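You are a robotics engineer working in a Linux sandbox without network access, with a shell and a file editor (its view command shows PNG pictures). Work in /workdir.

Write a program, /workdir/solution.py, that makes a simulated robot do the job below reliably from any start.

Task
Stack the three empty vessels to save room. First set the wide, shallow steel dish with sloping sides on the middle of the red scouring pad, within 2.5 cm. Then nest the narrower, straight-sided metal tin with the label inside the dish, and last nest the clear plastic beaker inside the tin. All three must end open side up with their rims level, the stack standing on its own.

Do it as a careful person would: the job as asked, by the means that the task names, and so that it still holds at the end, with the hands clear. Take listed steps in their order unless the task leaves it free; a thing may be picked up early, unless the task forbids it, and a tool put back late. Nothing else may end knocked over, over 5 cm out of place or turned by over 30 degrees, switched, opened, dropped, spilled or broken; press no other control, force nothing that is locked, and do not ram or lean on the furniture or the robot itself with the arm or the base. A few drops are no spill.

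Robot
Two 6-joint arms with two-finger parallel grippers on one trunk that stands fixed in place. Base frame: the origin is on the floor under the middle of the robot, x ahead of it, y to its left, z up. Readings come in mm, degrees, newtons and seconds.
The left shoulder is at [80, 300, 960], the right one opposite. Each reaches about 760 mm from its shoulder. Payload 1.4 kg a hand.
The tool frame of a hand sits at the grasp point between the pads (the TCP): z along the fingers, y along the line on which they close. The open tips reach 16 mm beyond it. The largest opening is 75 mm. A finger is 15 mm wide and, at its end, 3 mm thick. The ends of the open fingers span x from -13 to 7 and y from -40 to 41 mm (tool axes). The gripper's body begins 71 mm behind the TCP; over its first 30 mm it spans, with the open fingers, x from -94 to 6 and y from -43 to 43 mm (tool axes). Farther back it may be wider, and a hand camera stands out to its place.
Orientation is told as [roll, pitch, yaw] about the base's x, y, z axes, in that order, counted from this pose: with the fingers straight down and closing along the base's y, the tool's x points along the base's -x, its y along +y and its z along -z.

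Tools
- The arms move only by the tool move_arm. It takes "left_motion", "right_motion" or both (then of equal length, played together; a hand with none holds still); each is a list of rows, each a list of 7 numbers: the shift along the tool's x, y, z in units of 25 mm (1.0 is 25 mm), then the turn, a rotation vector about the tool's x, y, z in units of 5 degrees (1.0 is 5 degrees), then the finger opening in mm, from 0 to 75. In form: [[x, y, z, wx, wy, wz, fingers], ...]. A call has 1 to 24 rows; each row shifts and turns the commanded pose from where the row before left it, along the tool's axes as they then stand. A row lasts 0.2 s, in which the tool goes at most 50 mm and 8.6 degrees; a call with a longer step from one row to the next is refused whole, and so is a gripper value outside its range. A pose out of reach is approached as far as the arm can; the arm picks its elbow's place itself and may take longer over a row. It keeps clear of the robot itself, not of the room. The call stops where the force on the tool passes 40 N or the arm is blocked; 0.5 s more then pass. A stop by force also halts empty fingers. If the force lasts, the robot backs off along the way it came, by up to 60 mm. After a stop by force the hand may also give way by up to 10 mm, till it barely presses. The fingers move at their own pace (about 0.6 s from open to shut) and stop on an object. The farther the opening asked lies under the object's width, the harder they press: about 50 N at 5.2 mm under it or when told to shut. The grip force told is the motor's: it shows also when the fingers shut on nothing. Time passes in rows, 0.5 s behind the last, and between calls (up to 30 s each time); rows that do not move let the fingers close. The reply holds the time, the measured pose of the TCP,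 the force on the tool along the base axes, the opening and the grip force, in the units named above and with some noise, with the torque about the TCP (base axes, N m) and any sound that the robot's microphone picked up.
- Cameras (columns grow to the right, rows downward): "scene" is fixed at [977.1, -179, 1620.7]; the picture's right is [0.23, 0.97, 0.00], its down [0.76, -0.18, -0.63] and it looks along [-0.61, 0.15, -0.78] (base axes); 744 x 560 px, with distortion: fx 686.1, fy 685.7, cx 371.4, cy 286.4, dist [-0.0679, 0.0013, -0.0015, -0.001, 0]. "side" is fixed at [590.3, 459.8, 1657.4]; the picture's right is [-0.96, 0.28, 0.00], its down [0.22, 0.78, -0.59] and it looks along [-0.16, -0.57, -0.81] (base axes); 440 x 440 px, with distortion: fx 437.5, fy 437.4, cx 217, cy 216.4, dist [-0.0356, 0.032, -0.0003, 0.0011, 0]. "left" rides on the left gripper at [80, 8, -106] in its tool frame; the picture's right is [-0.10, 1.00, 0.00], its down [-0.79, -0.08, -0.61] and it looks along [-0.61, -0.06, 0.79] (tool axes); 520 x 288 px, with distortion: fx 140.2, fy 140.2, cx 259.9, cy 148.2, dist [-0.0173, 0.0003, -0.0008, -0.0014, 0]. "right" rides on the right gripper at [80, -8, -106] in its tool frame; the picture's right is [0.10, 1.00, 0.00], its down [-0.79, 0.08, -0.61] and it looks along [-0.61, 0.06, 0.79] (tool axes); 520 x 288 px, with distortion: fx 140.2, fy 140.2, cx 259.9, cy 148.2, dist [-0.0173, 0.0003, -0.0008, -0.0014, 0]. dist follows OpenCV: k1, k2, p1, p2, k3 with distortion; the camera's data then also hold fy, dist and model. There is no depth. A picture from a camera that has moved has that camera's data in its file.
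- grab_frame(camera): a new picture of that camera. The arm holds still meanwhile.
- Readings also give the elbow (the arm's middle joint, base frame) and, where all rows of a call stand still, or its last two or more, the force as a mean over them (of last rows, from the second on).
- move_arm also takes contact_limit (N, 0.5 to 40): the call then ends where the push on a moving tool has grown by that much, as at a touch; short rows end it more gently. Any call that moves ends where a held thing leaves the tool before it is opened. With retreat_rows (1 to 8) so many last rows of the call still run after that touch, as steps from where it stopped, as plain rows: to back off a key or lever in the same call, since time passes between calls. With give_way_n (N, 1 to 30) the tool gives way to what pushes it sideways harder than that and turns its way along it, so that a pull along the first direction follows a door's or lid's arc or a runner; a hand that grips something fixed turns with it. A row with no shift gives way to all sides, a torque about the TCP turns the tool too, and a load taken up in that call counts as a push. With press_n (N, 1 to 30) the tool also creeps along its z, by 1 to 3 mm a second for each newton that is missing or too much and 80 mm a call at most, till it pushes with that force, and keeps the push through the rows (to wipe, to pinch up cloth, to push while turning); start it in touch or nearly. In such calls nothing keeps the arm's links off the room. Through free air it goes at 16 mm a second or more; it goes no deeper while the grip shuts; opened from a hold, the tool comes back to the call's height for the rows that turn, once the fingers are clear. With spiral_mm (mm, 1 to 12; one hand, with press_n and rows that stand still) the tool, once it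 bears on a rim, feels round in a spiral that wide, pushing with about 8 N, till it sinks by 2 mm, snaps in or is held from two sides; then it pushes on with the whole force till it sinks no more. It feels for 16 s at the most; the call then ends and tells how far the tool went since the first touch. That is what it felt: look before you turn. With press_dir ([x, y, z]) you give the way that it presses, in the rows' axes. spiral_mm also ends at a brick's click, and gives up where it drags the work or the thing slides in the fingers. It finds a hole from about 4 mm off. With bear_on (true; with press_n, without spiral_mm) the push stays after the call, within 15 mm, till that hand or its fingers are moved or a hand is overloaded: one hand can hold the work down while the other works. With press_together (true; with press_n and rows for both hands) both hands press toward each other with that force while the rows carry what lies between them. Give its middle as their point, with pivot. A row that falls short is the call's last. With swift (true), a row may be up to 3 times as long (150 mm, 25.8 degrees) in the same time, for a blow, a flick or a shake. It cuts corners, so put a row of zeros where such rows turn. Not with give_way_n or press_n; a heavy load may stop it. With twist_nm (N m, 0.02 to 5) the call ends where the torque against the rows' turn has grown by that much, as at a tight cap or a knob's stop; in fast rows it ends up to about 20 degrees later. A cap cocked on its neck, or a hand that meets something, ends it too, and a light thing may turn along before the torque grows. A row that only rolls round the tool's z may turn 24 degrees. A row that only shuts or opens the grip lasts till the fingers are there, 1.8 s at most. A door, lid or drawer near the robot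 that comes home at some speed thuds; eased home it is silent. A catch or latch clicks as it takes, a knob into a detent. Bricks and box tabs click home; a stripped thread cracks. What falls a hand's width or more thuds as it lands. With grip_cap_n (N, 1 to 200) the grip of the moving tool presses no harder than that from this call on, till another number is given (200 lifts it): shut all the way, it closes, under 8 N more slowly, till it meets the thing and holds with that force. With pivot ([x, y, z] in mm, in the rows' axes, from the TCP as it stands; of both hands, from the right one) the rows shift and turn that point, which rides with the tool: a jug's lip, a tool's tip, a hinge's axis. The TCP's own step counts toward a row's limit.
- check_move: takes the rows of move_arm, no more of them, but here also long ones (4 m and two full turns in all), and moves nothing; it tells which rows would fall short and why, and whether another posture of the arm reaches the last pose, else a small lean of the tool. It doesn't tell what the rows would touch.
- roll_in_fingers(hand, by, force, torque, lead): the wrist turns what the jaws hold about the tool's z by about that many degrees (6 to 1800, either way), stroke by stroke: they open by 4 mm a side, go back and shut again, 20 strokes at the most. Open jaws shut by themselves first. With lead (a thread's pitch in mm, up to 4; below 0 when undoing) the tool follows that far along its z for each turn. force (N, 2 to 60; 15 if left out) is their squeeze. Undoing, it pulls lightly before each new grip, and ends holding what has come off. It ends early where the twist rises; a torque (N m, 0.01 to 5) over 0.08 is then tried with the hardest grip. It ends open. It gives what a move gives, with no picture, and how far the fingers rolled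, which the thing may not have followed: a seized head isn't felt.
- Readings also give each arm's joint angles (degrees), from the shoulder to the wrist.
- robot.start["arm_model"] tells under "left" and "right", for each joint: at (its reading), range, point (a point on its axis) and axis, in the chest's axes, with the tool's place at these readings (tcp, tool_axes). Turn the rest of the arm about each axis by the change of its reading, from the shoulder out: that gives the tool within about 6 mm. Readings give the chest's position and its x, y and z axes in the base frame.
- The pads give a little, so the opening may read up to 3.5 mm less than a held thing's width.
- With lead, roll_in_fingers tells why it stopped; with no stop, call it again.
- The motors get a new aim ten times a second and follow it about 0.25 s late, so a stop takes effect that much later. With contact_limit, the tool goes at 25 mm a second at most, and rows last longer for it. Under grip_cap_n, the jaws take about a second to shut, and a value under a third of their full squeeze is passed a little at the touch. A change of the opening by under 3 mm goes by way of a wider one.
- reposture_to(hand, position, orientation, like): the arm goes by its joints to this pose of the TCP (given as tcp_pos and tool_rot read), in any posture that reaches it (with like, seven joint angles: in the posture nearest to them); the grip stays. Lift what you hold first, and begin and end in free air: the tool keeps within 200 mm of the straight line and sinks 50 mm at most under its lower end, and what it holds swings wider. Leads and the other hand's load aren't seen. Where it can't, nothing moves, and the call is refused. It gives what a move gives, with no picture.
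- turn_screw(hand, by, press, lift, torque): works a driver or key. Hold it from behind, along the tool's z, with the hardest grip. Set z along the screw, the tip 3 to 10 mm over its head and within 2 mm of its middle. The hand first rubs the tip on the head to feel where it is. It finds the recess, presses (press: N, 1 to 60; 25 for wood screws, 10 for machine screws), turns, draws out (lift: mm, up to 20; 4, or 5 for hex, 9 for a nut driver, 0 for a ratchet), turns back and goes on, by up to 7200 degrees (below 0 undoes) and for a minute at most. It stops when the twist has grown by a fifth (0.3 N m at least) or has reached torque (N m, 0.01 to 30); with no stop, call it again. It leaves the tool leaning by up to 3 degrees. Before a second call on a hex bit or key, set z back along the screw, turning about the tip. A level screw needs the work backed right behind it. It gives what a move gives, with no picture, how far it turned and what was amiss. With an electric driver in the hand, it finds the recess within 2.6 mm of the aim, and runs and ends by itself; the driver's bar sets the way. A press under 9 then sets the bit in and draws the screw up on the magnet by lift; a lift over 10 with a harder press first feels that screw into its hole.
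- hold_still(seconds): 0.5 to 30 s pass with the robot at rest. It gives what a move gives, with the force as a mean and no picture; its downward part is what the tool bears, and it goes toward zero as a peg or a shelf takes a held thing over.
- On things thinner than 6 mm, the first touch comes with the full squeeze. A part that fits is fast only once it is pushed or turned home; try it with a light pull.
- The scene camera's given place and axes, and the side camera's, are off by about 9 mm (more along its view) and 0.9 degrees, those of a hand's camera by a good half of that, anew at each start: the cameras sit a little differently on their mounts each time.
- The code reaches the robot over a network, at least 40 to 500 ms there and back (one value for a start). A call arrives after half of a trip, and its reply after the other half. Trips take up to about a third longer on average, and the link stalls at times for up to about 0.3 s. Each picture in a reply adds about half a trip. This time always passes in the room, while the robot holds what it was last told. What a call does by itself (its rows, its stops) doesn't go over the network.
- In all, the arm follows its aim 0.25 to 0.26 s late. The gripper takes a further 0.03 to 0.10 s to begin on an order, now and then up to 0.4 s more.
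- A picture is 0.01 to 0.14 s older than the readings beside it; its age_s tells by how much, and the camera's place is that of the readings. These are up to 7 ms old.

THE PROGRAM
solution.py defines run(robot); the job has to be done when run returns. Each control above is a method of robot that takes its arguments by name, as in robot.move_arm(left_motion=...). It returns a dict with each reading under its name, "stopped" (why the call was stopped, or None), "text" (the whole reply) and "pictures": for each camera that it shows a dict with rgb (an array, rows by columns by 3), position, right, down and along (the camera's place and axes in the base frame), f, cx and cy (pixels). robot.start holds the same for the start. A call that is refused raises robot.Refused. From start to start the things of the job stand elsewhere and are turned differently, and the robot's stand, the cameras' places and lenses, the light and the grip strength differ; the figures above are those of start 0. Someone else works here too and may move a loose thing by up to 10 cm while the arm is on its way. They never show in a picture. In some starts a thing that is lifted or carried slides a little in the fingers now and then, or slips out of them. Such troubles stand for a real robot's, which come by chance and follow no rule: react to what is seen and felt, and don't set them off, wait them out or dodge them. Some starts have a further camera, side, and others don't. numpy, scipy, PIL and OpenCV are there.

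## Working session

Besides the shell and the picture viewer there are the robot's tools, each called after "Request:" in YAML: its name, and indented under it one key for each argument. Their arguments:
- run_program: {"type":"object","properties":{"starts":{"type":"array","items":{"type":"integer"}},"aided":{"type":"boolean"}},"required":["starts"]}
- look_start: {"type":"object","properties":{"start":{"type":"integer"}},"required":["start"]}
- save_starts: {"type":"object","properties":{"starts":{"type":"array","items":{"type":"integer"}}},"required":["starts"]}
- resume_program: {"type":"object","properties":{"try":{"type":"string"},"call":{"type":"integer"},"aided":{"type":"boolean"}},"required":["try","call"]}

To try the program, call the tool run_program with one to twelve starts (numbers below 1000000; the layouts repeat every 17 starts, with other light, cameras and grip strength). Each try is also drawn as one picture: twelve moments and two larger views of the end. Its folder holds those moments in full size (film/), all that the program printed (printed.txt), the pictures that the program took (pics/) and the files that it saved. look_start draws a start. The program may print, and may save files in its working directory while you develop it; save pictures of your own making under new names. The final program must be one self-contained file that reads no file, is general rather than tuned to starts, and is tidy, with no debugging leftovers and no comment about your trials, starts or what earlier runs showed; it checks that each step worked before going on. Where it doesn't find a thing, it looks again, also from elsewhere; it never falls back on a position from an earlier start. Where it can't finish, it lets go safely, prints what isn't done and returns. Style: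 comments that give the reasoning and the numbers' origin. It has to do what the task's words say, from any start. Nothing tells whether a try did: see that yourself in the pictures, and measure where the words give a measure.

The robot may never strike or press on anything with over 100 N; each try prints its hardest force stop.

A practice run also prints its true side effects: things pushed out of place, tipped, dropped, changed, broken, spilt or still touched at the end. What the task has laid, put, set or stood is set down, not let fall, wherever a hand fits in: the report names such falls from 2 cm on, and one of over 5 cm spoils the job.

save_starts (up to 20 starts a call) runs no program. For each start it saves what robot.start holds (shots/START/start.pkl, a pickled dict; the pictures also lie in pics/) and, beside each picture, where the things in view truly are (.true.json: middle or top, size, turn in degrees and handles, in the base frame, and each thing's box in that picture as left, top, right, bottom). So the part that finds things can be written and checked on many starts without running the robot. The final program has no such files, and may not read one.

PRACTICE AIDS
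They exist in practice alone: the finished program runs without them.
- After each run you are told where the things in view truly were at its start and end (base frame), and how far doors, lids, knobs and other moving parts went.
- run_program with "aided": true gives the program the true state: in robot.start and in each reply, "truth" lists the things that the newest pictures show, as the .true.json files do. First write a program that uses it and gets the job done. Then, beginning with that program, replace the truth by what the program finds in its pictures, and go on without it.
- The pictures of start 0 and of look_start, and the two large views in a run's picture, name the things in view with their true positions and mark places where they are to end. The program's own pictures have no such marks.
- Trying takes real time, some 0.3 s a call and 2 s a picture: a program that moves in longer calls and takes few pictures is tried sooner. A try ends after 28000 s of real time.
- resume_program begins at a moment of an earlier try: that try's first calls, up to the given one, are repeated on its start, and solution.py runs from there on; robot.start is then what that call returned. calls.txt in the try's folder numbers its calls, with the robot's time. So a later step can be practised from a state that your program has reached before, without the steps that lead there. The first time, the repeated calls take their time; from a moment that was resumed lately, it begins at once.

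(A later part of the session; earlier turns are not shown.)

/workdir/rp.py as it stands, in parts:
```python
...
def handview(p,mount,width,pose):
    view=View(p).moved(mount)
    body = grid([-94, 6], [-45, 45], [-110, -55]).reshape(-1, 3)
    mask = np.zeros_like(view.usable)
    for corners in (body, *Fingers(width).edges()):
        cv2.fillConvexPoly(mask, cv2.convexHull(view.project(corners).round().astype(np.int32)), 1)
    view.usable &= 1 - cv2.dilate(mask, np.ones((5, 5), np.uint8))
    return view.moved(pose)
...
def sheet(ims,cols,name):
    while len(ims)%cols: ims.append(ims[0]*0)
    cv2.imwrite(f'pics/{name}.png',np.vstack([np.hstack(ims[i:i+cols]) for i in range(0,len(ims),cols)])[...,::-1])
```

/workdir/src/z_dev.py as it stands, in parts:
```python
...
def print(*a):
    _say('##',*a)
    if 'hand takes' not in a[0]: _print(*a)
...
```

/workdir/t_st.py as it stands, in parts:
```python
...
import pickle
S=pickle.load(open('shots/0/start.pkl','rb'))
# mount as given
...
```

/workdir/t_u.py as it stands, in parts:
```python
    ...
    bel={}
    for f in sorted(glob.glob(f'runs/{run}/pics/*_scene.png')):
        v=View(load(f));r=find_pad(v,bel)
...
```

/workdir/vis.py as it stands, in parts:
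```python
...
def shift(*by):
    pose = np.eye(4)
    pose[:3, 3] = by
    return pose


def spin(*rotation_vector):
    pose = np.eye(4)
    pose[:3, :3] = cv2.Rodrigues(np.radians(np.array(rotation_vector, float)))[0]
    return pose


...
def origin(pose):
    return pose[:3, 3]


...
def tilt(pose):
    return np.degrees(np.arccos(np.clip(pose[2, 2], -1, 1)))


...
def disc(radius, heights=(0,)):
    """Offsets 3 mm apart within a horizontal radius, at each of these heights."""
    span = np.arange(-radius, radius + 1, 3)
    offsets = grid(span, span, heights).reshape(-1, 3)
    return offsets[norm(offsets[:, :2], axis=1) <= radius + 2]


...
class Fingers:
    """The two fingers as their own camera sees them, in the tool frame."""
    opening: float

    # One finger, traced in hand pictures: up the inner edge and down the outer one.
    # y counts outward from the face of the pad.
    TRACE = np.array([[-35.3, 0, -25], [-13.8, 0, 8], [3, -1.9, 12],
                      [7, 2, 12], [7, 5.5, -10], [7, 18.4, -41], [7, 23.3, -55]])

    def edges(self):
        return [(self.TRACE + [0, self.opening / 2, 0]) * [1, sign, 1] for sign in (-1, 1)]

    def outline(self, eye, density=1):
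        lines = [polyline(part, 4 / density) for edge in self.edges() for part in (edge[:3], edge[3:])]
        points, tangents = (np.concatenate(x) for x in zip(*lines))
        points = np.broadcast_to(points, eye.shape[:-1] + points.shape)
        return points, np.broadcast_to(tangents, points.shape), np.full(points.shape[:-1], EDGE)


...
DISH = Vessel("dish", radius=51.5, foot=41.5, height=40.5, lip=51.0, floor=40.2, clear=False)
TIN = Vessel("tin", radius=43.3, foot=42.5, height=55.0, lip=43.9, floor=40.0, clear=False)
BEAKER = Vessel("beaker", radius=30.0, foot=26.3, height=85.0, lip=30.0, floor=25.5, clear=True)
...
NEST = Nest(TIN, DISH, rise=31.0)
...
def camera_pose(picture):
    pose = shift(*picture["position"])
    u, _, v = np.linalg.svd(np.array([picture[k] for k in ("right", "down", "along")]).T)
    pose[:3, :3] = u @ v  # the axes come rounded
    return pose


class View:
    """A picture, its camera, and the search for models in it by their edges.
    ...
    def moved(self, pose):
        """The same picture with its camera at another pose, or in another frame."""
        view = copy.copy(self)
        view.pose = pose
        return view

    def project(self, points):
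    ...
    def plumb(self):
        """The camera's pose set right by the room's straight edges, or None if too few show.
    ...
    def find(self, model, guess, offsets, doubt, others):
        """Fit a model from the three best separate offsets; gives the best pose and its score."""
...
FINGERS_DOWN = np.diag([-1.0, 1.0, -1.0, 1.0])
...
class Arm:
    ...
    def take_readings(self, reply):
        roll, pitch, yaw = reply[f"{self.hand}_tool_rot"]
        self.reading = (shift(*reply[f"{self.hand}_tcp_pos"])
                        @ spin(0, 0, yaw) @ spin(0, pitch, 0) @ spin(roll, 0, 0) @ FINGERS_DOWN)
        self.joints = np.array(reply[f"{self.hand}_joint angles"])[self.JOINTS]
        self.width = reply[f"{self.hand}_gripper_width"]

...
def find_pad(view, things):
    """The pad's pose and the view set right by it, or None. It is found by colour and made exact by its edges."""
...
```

Request:
run_program:
  starts: [4021,4022,4023,4024,4025,4026,4027,4028]

```text
start 4021: the program ran to its end; ended at 238 s after 117 calls; force stops 0; side effects: none; picture: runs/024_start4021/film.png
truly, at the start (base frame, mm): weighing dish middle [518.0, -261.0, 820.0], turned -10.0 degrees; scouring pad middle [589.0, -101.0, 805.0], turned 23.0 degrees; scrap tin middle [558.0, -426.0, 828.0], turned 161.0 degrees; degreaser beaker middle [586.0, 29.0, 843.0], turned 97.0 degrees; nail brush middle [575.0, 135.0, 817.0], turned -90.0 degrees; jaws drawer middle [652.0, 185.0, 687.0], slid to 0.0 (shut 0.0, open 420.0); green start button middle [736.0, -435.0, 850.0], slid to -0.0 (shut 0.0, open 4.0); black stop button middle [736.0, -485.0, 850.0], slid to -0.0 (shut 0.0, open 4.0); blue count clear button middle [736.0, -535.0, 850.0],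 slid to -0.0 (shut 0.0, open 4.0); collets drawer middle [652.0, 185.0, 557.0], slid to 0.0 (shut 0.0, open 420.0)
truly, at the end (base frame, mm): weighing dish middle [587.0, -100.0, 829.0], turned 9.0 degrees; scouring pad middle [590.0, -101.0, 804.0], turned 23.0 degrees; scrap tin middle [587.0, -100.0, 853.0], turned -166.0 degrees; degreaser beaker middle [591.0, -98.0, 872.0], turned 86.0 degrees; nail brush middle [575.0, 135.0, 817.0], turned -90.0 degrees; green start button middle [736.0, -435.0, 850.0], slid to -0.0 (shut 0.0, open 4.0); black stop button middle [736.0, -485.0, 850.0], slid to -0.0 (shut 0.0, open 4.0)
truly, parts that move: jaws drawer slides from 0 (shut) to 420 (open) mm: 0 at the start, 0 to 0 on the way, 0 at the end; green start button slides from 0 (shut) to 4 (open) mm: -0 at the start, -0 to -0 on the way, -0 at the end; black stop button slides from 0 (shut) to 4 (open) mm: -0 at the start, -0 to -0 on the way, -0 at the end; blue count clear button slides from 0 (shut) to 4 (open) mm: -0 at the start, -0 to -0 on the way, -0 at the end; collets drawer slides from 0 (shut) to 420 (open) mm: 0 at the start, 0 to 0 on the way, 0 at the end; narrow cupboard door turns from 0 (shut) to 100 (open) degrees: 0 at the start, 0 to 0 on the way, 0 at the end; cell light switch turns from 0 (shut) to 90 (open) degrees: 90 at the start, 90 to 90 on the way, 90 at the end; console emergency stop slides from 0 (shut) to 8 (open) mm: 0 at the start, 0 to 0 on the way, 0 at the end
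The right hand takes the dish to the pad.
The right hand takes the tin to the dish.
The right hand takes the beaker to the tin.
The three vessels are stacked on the pad.

start 4022: the program ran to its end; ended at 307 s after 125 calls; force stops 0; side effects: none; picture: runs/024_start4022/film.png
truly, at the start (base frame, mm): weighing dish middle [651.0, 79.0, 820.0], turned -117.0 degrees; scouring pad middle [614.0, 237.0, 805.0], turned 179.0 degrees; scrap tin middle [580.0, -67.0, 828.0], turned 104.0 degrees; degreaser beaker middle [636.0, 372.0, 843.0], turned 68.0 degrees; nail brush middle [575.0, 506.0, 817.0], turned -90.0 degrees; jaws drawer middle [652.0, 285.0, 687.0], slid to 0.0 (shut 0.0, open 420.0); green start button middle [736.0, -335.0, 850.0], slid to -0.0 (shut 0.0, open 4.0); black stop button middle [736.0, -385.0, 850.0], slid to -0.0 (shut 0.0, open 4.0); blue count clear button middle [736.0, -435.0, 850.0], slid to -0.0 (shut 0.0, open 4.0); cell light switch middle [732.0, -506.0, 852.0], turned to 90.0 degrees (shut 0.0, open 90.0); console emergency stop middle [719.0, -550.0, 935.0], slid to 0.0 (shut 0.0, open 8.0); collets drawer middle [652.0, 285.0, 557.0], slid to 0.0 (shut 0.0, open 420.0); main switch middle [732.0, -581.0, 852.0], turned to 90.0 degrees (shut 0.0, open 90.0)
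truly, at the end (base frame, mm): weighing dish middle [613.0, 238.0, 829.0], turned -100.0 degrees; scouring pad middle [615.0, 237.0, 804.0], turned 179.0 degrees; scrap tin middle [613.0, 238.0, 853.0], turned 154.0 degrees; degreaser beaker middle [611.0, 238.0, 872.0], turned 55.0 degrees; nail brush middle [575.0, 506.0, 817.0], turned -90.0 degrees; black stop button middle [736.0, -385.0, 850.0], slid to -0.0 (shut 0.0, open 4.0); green start button middle [736.0, -335.0, 850.0], slid to -0.0 (shut 0.0, open 4.0); console emergency stop middle [719.0, -550.0, 935.0], slid to 0.0 (shut 0.0, open 8.0); blue count clear button middle [736.0, -435.0, 850.0], slid to -0.0 (shut 0.0, open 4.0); cell light switch middle [732.0, -506.0, 852.0], turned to 90.0 degrees (shut 0.0, open 90.0)
truly, parts that move: jaws drawer slides from 0 (shut) to 420 (open) mm: 0 at the start, 0 to 0 on the way, 0 at the end; green start button slides from 0 (shut) to 4 (open) mm: -0 at the start, -0 to -0 on the way, -0 at the end; black stop button slides from 0 (shut) to 4 (open) mm: -0 at the start, -0 to -0 on the way, -0 at the end; blue count clear button slides from 0 (shut) to 4 (open) mm: -0 at the start, -0 to -0 on the way, -0 at the end; cell light switch turns from 0 (shut) to 90 (open) degrees: 90 at the start, 90 to 90 on the way, 90 at the end; console emergency stop slides from 0 (shut) to 8 (open) mm: 0 at the start, 0 to 0 on the way, 0 at the end; collets drawer slides from 0 (shut) to 420 (open) mm: 0 at the start, 0 to 0 on the way, 0 at the end; main switch turns from 0 (shut) to 90 (open) degrees: 90 at the start, 90 to 90 on the way, 90 at the end
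The left hand takes the dish to the pad.
The left hand takes the tin to the dish.
Trouble: the left arm was stopped in row 9 (left hand): the held thing left the tool; the commanded pose is now the measured one.
The left hand takes the tin to the dish.
The left hand takes the beaker to the tin.
The three vessels are stacked on the pad.

start 4023: the program ran to its end; ended at 254 s after 109 calls; force stops 0; side effects: none; picture: runs/024_start4023/film.png
truly, at the start (base frame, mm): weighing dish middle [523.0, -227.0, 820.0], turned 27.0 degrees; scouring pad middle [513.0, -94.0, 805.0], turned 179.0 degrees; scrap tin middle [515.0, -380.0, 828.0], turned -66.0 degrees; degreaser beaker middle [608.0, 36.0, 843.0], turned 56.0 degrees; nail brush middle [575.0, 205.0, 817.0], turned -90.0 degrees; jaws drawer middle [652.0, 235.0, 687.0], slid to 0.0 (shut 0.0, open 420.0); green start button middle [736.0, -385.0, 850.0], slid to -0.0 (shut 0.0, open 4.0); black stop button middle [736.0, -435.0, 850.0], slid to -0.0 (shut 0.0, open 4.0); blue count clear button middle [736.0, -485.0, 850.0], slid to -0.0 (shut 0.0, open 4.0); collets drawer middle [652.0, 235.0, 557.0], slid to 0.0 (shut 0.0, open 420.0); cell light switch middle [732.0, -556.0, 852.0], turned to 90.0 degrees (shut 0.0, open 90.0); console emergency stop middle [719.0, -600.0, 935.0], slid to 0.0 (shut 0.0, open 8.0)
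truly, at the end (base frame, mm): weighing dish middle [512.0, -92.0, 829.0], turned 56.0 degrees; scouring pad middle [514.0, -93.0, 804.0], turned 179.0 degrees; scrap tin middle [512.0, -92.0, 853.0], turned -14.0 degrees; degreaser beaker middle [517.0, -94.0, 872.0], turned 39.0 degrees; nail brush middle [575.0, 205.0, 817.0], turned -90.0 degrees; green start button middle [736.0, -385.0, 850.0], slid to -0.0 (shut 0.0, open 4.0); black stop button middle [736.0, -435.0, 850.0], slid to -0.0 (shut 0.0, open 4.0); jaws drawer middle [652.0, 235.0, 687.0], slid to 0.0 (shut 0.0, open 420.0)
truly, parts that move: jaws drawer slides from 0 (shut) to 420 (open) mm: 0 at the start, 0 to 0 on the way, 0 at the end; green start button slides from 0 (shut) to 4 (open) mm: -0 at the start, -0 to -0 on the way, -0 at the end; black stop button slides from 0 (shut) to 4 (open) mm: -0 at the start, -0 to -0 on the way, -0 at the end; blue count clear button slides from 0 (shut) to 4 (open) mm: -0 at the start, -0 to -0 on the way, -0 at the end; collets drawer slides from 0 (shut) to 420 (open) mm: 0 at the start, 0 to 0 on the way, 0 at the end; cell light switch turns from 0 (shut) to 90 (open) degrees: 90 at the start, 90 to 90 on the way, 90 at the end; console emergency stop slides from 0 (shut) to 8 (open) mm: 0 at the start, 0 to 0 on the way, 0 at the end; main switch turns from 0 (shut) to 90 (open) degrees: 90 at the start, 90 to 90 on the way, 90 at the end
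The right hand takes the dish to the pad.
The right hand takes the tin to the dish.
The left hand takes the beaker to the tin.
The three vessels are stacked on the pad.

start 4024: the program ran to its end; ended at 218 s after 101 calls; force stops 0; side effects: none; picture: runs/024_start4024/film.png
truly, at the start (base frame, mm): weighing dish middle [615.0, -294.0, 820.0], turned -159.0 degrees; scouring pad middle [603.0, -88.0, 805.0], turned -180.0 degrees; scrap tin middle [705.0, -438.0, 828.0], turned 177.0 degrees; degreaser beaker middle [698.0, 92.0, 843.0], turned -74.0 degrees; nail brush middle [625.0, 215.0, 817.0], turned -90.0 degrees; jaws drawer middle [702.0, 185.0, 687.0], slid to 0.0 (shut 0.0, open 420.0); green start button middle [786.0, -435.0, 850.0], slid to -0.0 (shut 0.0, open 4.0); black stop button middle [786.0, -485.0, 850.0], slid to -0.0 (shut 0.0, open 4.0)
truly, at the end (base frame, mm): weighing dish middle [601.0, -85.0, 829.0], turned -136.0 degrees; scouring pad middle [603.0, -88.0, 804.0], turned -180.0 degrees; scrap tin middle [602.0, -86.0, 853.0], turned -151.0 degrees; degreaser beaker middle [606.0, -91.0, 872.0], turned -91.0 degrees; nail brush middle [625.0, 215.0, 817.0], turned -90.0 degrees
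truly, parts that move: jaws drawer slides from 0 (shut) to 420 (open) mm: 0 at the start, 0 to 0 on the way, 0 at the end; green start button slides from 0 (shut) to 4 (open) mm: -0 at the start, -0 to -0 on the way, -0 at the end; black stop button slides from 0 (shut) to 4 (open) mm: -0 at the start, -0 to -0 on the way, -0 at the end; blue count clear button slides from 0 (shut) to 4 (open) mm: -0 at the start, -0 to -0 on the way, -0 at the end; cell light switch turns from 0 (shut) to 90 (open) degrees: 90 at the start, 90 to 90 on the way, 90 at the end; console emergency stop slides from 0 (shut) to 8 (open) mm: 0 at the start, 0 to 0 on the way, 0 at the end; narrow cupboard door turns from 0 (shut) to 100 (open) degrees: 0 at the start, 0 to 0 on the way, 0 at the end; collets drawer slides from 0 (shut) to 420 (open) mm: 0 at the start, 0 to 0 on the way, 0 at the end
The right hand takes the dish to the pad.
The right hand takes the tin to the dish.
The left hand takes the beaker to the tin.
The three vessels are stacked on the pad.

start 4025: the program ran to its end; ended at 249 s after 123 calls; force stops 0; side effects: none; picture: runs/024_start4025/film.png
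truly, at the start (base frame, mm): weighing dish middle [579.0, -160.0, 820.0], turned 67.0 degrees; scouring pad middle [618.0, 0.0, 805.0], turned 158.0 degrees; scrap tin middle [630.0, -419.0, 828.0], turned 43.0 degrees; degreaser beaker middle [589.0, 131.0, 843.0], turned -13.0 degrees; nail brush middle [575.0, 269.0, 817.0], turned -90.0 degrees; jaws drawer middle [652.0, 185.0, 687.0], slid to 0.0 (shut 0.0, open 420.0); green start button middle [736.0, -435.0, 850.0], slid to -0.0 (shut 0.0, open 4.0); black stop button middle [736.0, -485.0, 850.0], slid to -0.0 (shut 0.0, open 4.0); blue count clear button middle [736.0, -535.0, 850.0], slid to -0.0 (shut 0.0, open 4.0); collets drawer middle [652.0, 185.0, 557.0], slid to 0.0 (shut 0.0, open 420.0)
truly, at the end (base frame, mm): weighing dish middle [614.0, 7.0, 829.0], turned 80.0 degrees; scouring pad middle [618.0, 0.0, 804.0], turned 158.0 degrees; scrap tin middle [614.0, 7.0, 853.0], turned 96.0 degrees; degreaser beaker middle [619.0, 3.0, 872.0], turned -23.0 degrees; nail brush middle [575.0, 269.0, 817.0], turned -90.0 degrees; green start button middle [736.0, -435.0, 850.0], slid to -0.0 (shut 0.0, open 4.0); black stop button middle [736.0, -485.0, 850.0], slid to -0.0 (shut 0.0, open 4.0)
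truly, parts that move: jaws drawer slides from 0 (shut) to 420 (open) mm: 0 at the start, 0 to 0 on the way, 0 at the end; green start button slides from 0 (shut) to 4 (open) mm: -0 at the start, -0 to -0 on the way, -0 at the end; black stop button slides from 0 (shut) to 4 (open) mm: -0 at the start, -0 to -0 on the way, -0 at the end; blue count clear button slides from 0 (shut) to 4 (open) mm: -0 at the start, -0 to -0 on the way, -0 at the end; collets drawer slides from 0 (shut) to 420 (open) mm: 0 at the start, 0 to 0 on the way, 0 at the end; cell light switch turns from 0 (shut) to 90 (open) degrees: 90 at the start, 90 to 90 on the way, 90 at the end; narrow cupboard door turns from 0 (shut) to 100 (open) degrees: 0 at the start, 0 to 0 on the way, 0 at the end; console emergency stop slides from 0 (shut) to 8 (open) mm: 0 at the start, 0 to 0 on the way, 0 at the end
The right hand takes the dish to the pad.
The right hand takes the tin to the dish.
The left hand takes the beaker to the tin.
The three vessels are stacked on the pad.

start 4026: the program ran to its end; ended at 241 s after 106 calls; force stops 0; side effects: none; picture: runs/024_start4026/film.png
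truly, at the start (base frame, mm): weighing dish middle [632.0, -162.0, 820.0], turned -43.0 degrees; scouring pad middle [568.0, 64.0, 805.0], turned 114.0 degrees; scrap tin middle [633.0, -332.0, 828.0], turned 40.0 degrees; degreaser beaker middle [479.0, 238.0, 843.0], turned -59.0 degrees; nail brush middle [575.0, 285.0, 817.0], turned -90.0 degrees; jaws drawer middle [652.0, 235.0, 687.0], slid to 0.0 (shut 0.0, open 420.0); green start button middle [736.0, -385.0, 850.0], slid to -0.0 (shut 0.0, open 4.0); black stop button middle [736.0, -435.0, 850.0], slid to -0.0 (shut 0.0, open 4.0); blue count clear button middle [736.0, -485.0, 850.0], slid to -0.0 (shut 0.0, open 4.0); collets drawer middle [652.0, 235.0, 557.0], slid to 0.0 (shut 0.0, open 420.0); cell light switch middle [732.0, -556.0, 852.0], turned to 90.0 degrees (shut 0.0, open 90.0); console emergency stop middle [719.0, -600.0, 935.0], slid to 0.0 (shut 0.0, open 8.0)
truly, at the end (base frame, mm): weighing dish middle [566.0, 69.0, 829.0], turned -19.0 degrees; scouring pad middle [568.0, 64.0, 804.0], turned 114.0 degrees; scrap tin middle [566.0, 68.0, 853.0], turned 70.0 degrees; degreaser beaker middle [574.0, 66.0, 872.0], turned -75.0 degrees; nail brush middle [575.0, 285.0, 817.0], turned -90.0 degrees; green start button middle [736.0, -385.0, 850.0], slid to -0.0 (shut 0.0, open 4.0); black stop button middle [736.0, -435.0, 850.0], slid to -0.0 (shut 0.0, open 4.0); blue count clear button middle [736.0, -485.0, 850.0], slid to -0.0 (shut 0.0, open 4.0)
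truly, parts that move: jaws drawer slides from 0 (shut) to 420 (open) mm: 0 at the start, 0 to 0 on the way, 0 at the end; green start button slides from 0 (shut) to 4 (open) mm: -0 at the start, -0 to -0 on the way, -0 at the end; black stop button slides from 0 (shut) to 4 (open) mm: -0 at the start, -0 to -0 on the way, -0 at the end; blue count clear button slides from 0 (shut) to 4 (open) mm: -0 at the start, -0 to -0 on the way, -0 at the end; collets drawer slides from 0 (shut) to 420 (open) mm: 0 at the start, 0 to 0 on the way, 0 at the end; cell light switch turns from 0 (shut) to 90 (open) degrees: 90 at the start, 90 to 90 on the way, 90 at the end; console emergency stop slides from 0 (shut) to 8 (open) mm: 0 at the start, 0 to 0 on the way, 0 at the end; main switch turns from 0 (shut) to 90 (open) degrees: 90 at the start, 90 to 90 on the way, 90 at the end
The right hand takes the dish to the pad.
The right hand takes the tin to the dish.
The left hand takes the beaker to the tin.
The three vessels are stacked on the pad.

start 4027: the program ran to its end; ended at 237 s after 114 calls; force stops 0; side effects: none; picture: runs/024_start4027/film.png
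truly, at the start (base frame, mm): weighing dish middle [648.0, -130.0, 820.0], turned -84.0 degrees; scouring pad middle [527.0, 88.0, 805.0], turned -162.0 degrees; scrap tin middle [503.0, -195.0, 828.0], turned 47.0 degrees; degreaser beaker middle [485.0, 239.0, 843.0], turned 6.0 degrees; nail brush middle [575.0, 387.0, 817.0], turned -90.0 degrees; jaws drawer middle [652.0, 185.0, 687.0], slid to 0.0 (shut 0.0, open 420.0); green start button middle [736.0, -435.0, 850.0], slid to -0.0 (shut 0.0, open 4.0); black stop button middle [736.0, -485.0, 850.0], slid to -0.0 (shut 0.0, open 4.0); blue count clear button middle [736.0, -535.0, 850.0], slid to -0.0 (shut 0.0, open 4.0); collets drawer middle [652.0, 185.0, 557.0], slid to 0.0 (shut 0.0, open 420.0)
truly, at the end (base frame, mm): weighing dish middle [526.0, 92.0, 829.0], turned -41.0 degrees; scouring pad middle [527.0, 88.0, 804.0], turned -162.0 degrees; scrap tin middle [526.0, 92.0, 853.0], turned 94.0 degrees; degreaser beaker middle [522.0, 93.0, 872.0], turned -10.0 degrees; nail brush middle [575.0, 387.0, 817.0], turned -90.0 degrees; green start button middle [736.0, -435.0, 850.0], slid to -0.0 (shut 0.0, open 4.0); black stop button middle [736.0, -485.0, 850.0], slid to -0.0 (shut 0.0, open 4.0)
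truly, parts that move: jaws drawer slides from 0 (shut) to 420 (open) mm: 0 at the start, 0 to 0 on the way, 0 at the end; green start button slides from 0 (shut) to 4 (open) mm: -0 at the start, -0 to -0 on the way, -0 at the end; black stop button slides from 0 (shut) to 4 (open) mm: -0 at the start, -0 to -0 on the way, -0 at the end; blue count clear button slides from 0 (shut) to 4 (open) mm: -0 at the start, -0 to -0 on the way, -0 at the end; collets drawer slides from 0 (shut) to 420 (open) mm: 0 at the start, 0 to 0 on the way, 0 at the end; narrow cupboard door turns from 0 (shut) to 100 (open) degrees: 0 at the start, 0 to 0 on the way, 0 at the end
The right hand takes the dish to the pad.
The right hand takes the tin to the dish.
The left hand takes the beaker to the tin.
The three vessels are stacked on the pad.

start 4028: the program ran to its end; ended at 275 s after 133 calls; force stops 0; side effects: none; picture: runs/024_start4028/film.png
truly, at the start (base frame, mm): weighing dish middle [564.0, 63.0, 820.0], turned 52.0 degrees; scouring pad middle [563.0, 248.0, 805.0], turned 177.0 degrees; scrap tin middle [672.0, -100.0, 828.0], turned 55.0 degrees; degreaser beaker middle [568.0, 386.0, 843.0], turned -31.0 degrees; nail brush middle [625.0, 494.0, 817.0], turned -90.0 degrees; jaws drawer middle [702.0, 235.0, 687.0], slid to 0.0 (shut 0.0, open 420.0); green start button middle [786.0, -385.0, 850.0], slid to -0.0 (shut 0.0, open 4.0); black stop button middle [786.0, -435.0, 850.0], slid to -0.0 (shut 0.0, open 4.0); blue count clear button middle [786.0, -485.0, 850.0], slid to -0.0 (shut 0.0, open 4.0)
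truly, at the end (base frame, mm): weighing dish middle [560.0, 248.0, 829.0], turned 68.0 degrees; scouring pad middle [564.0, 248.0, 804.0], turned 177.0 degrees; scrap tin middle [560.0, 248.0, 853.0], turned 95.0 degrees; degreaser beaker middle [559.0, 245.0, 872.0], turned -54.0 degrees; nail brush middle [625.0, 494.0, 817.0], turned -90.0 degrees
truly, parts that move: jaws drawer slides from 0 (shut) to 420 (open) mm: 0 at the start, 0 to 0 on the way, 0 at the end; green start button slides from 0 (shut) to 4 (open) mm: -0 at the start, -0 to -0 on the way, -0 at the end; black stop button slides from 0 (shut) to 4 (open) mm: -0 at the start, -0 to -0 on the way, -0 at the end; blue count clear button slides from 0 (shut) to 4 (open) mm: -0 at the start, -0 to -0 on the way, -0 at the end; collets drawer slides from 0 (shut) to 420 (open) mm: 0 at the start, 0 to 0 on the way, 0 at the end
The left hand takes the dish to the pad.
The right hand takes the tin aside.
The left hand takes the tin to the dish.
The left hand takes the beaker to the tin.
The three vessels are stacked on the pad.
```

```bash
cd /workdir && cat > t_end.py <<'E'
import json,sys,os
from rp import *
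S=pickle.load(open('shots/0/start.pkl','rb'))
def mount(h):
    r=S[h+'_tool_rot'];rd=shift(*S[h+'_tcp_pos'])@spin(0,0,r[2])@spin(0,r[1],0)@spin(r[0],0,0)@FINGERS_DOWN
    return inv(rd)@camera_pose(S['pictures'][h])
ims=[]
for d in sorted(sum([glob.glob(f'runs/{a}_start*') for a in sys.argv[1:]],[])):
    fs=sorted(glob.glob(d+'/pics/*.png'))
    hand=[f for f in fs if f.endswith(('left.png','right.png'))][-1]
    scene=[f for f in fs if f.endswith('scene.png')][-1]
    def load(f):
        p=json.load(open(f[:-3]+'json'));p['rgb']=cv2.imread(f)[...,::-1].copy();return p
    sv=View(load(scene));pad,sv=find_pad(sv,{})
    p=load(hand);C=camera_pose(p);h='left' if 'left' in os.path.basename(hand) else 'right'
    v=handview(p,mount(h),75,C);up=v.plumb();v=v.moved(up if up is not None else C)
    nest,s=v.find(NEST,shift(pad[0,3],pad[1,3],880),disc(48,range(-24,25,8)),(8,8,8,1,1,1),{})
    dish0=shift(0,0,-31)@nest
    tin,st=max((v.find(TIN,nest@spin(*t,0),disc(6),(4,4,3,5,5,5),{DISH:dish0}) for t in((0,0),(9,0),(-9,0),(0,9),(0,-9))),key=lambda f:f[1])
    dish,sd=v.find(DISH,dish0,disc(3),(4,4,3,5,5,5),{TIN:tin})
    bk,sb=v.find(BEAKER,shift(0,0,34)@nest,disc(15),(4,4,2,4,4,4),{TIN:tin,DISH:dish})
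    print(d[-4:],'plumb',up is not None,'tilt dish %.1f (%.2f) tin %.1f (%.2f) beaker %.1f (%.2f)'%(tilt(dish),sd,tilt(tin),st,tilt(bk),sb))
    c=v.project(origin(nest)[None])[0]
    M2=np.array([[-2,0,150+2*c[0]],[0,-2,130+2*c[1]]],float)
    im=cv2.warpAffine(p['rgb'],M2,(300,280),flags=cv2.INTER_CUBIC)
    cv2.putText(im,d[-4:],(3,16),0,0.6,(255,255,0),1);ims.append(im)
sheet(ims,6,'ends')
E
OMP_NUM_THREADS=1 python t_end.py 023 024
```

```text
4012 plumb True tilt dish 0.4 (0.76) tin 2.9 (0.40) beaker 0.8 (0.36)
4013 plumb True tilt dish 1.5 (0.69) tin 3.1 (0.49) beaker 0.5 (0.36)
4014 plumb True tilt dish 0.6 (0.73) tin 1.5 (0.47) beaker 1.1 (0.57)
4015 plumb True tilt dish 0.3 (0.75) tin 1.0 (0.44) beaker 1.9 (0.31)
4016 plumb True tilt dish 1.0 (0.70) tin 2.5 (0.46) beaker 3.0 (0.39)
4017 plumb True tilt dish 0.5 (0.78) tin 4.5 (0.35) beaker 1.4 (0.36)
4018 plumb True tilt dish 0.6 (0.65) tin 0.7 (0.48) beaker 1.5 (0.59)
4019 plumb True tilt dish 0.5 (0.76) tin 0.4 (0.44) beaker 1.2 (0.54)
4020 plumb True tilt dish 0.1 (0.72) tin 0.8 (0.49) beaker 1.8 (0.42)
4021 plumb True tilt dish 0.1 (0.73) tin 2.2 (0.41) beaker 1.7 (0.57)
4022 plumb True tilt dish 0.5 (0.69) tin 1.5 (0.38) beaker 2.9 (0.37)
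4023 plumb True tilt dish 0.8 (0.73) tin 0.6 (0.53) beaker 2.0 (0.51)
4024 plumb True tilt dish 0.7 (0.74) tin 0.8 (0.52) beaker 1.4 (0.38)
4025 plumb True tilt dish 0.2 (0.56) tin 1.4 (0.44) beaker 0.9 (0.52)
4026 plumb True tilt dish 0.6 (0.79) tin 1.9 (0.43) beaker 1.3 (0.44)
4027 plumb True tilt dish 0.7 (0.72) tin 2.0 (0.41) beaker 1.5 (0.47)
4028 plumb True tilt dish 0.5 (0.68) tin 2.9 (0.38) beaker 1.5 (0.35)
```

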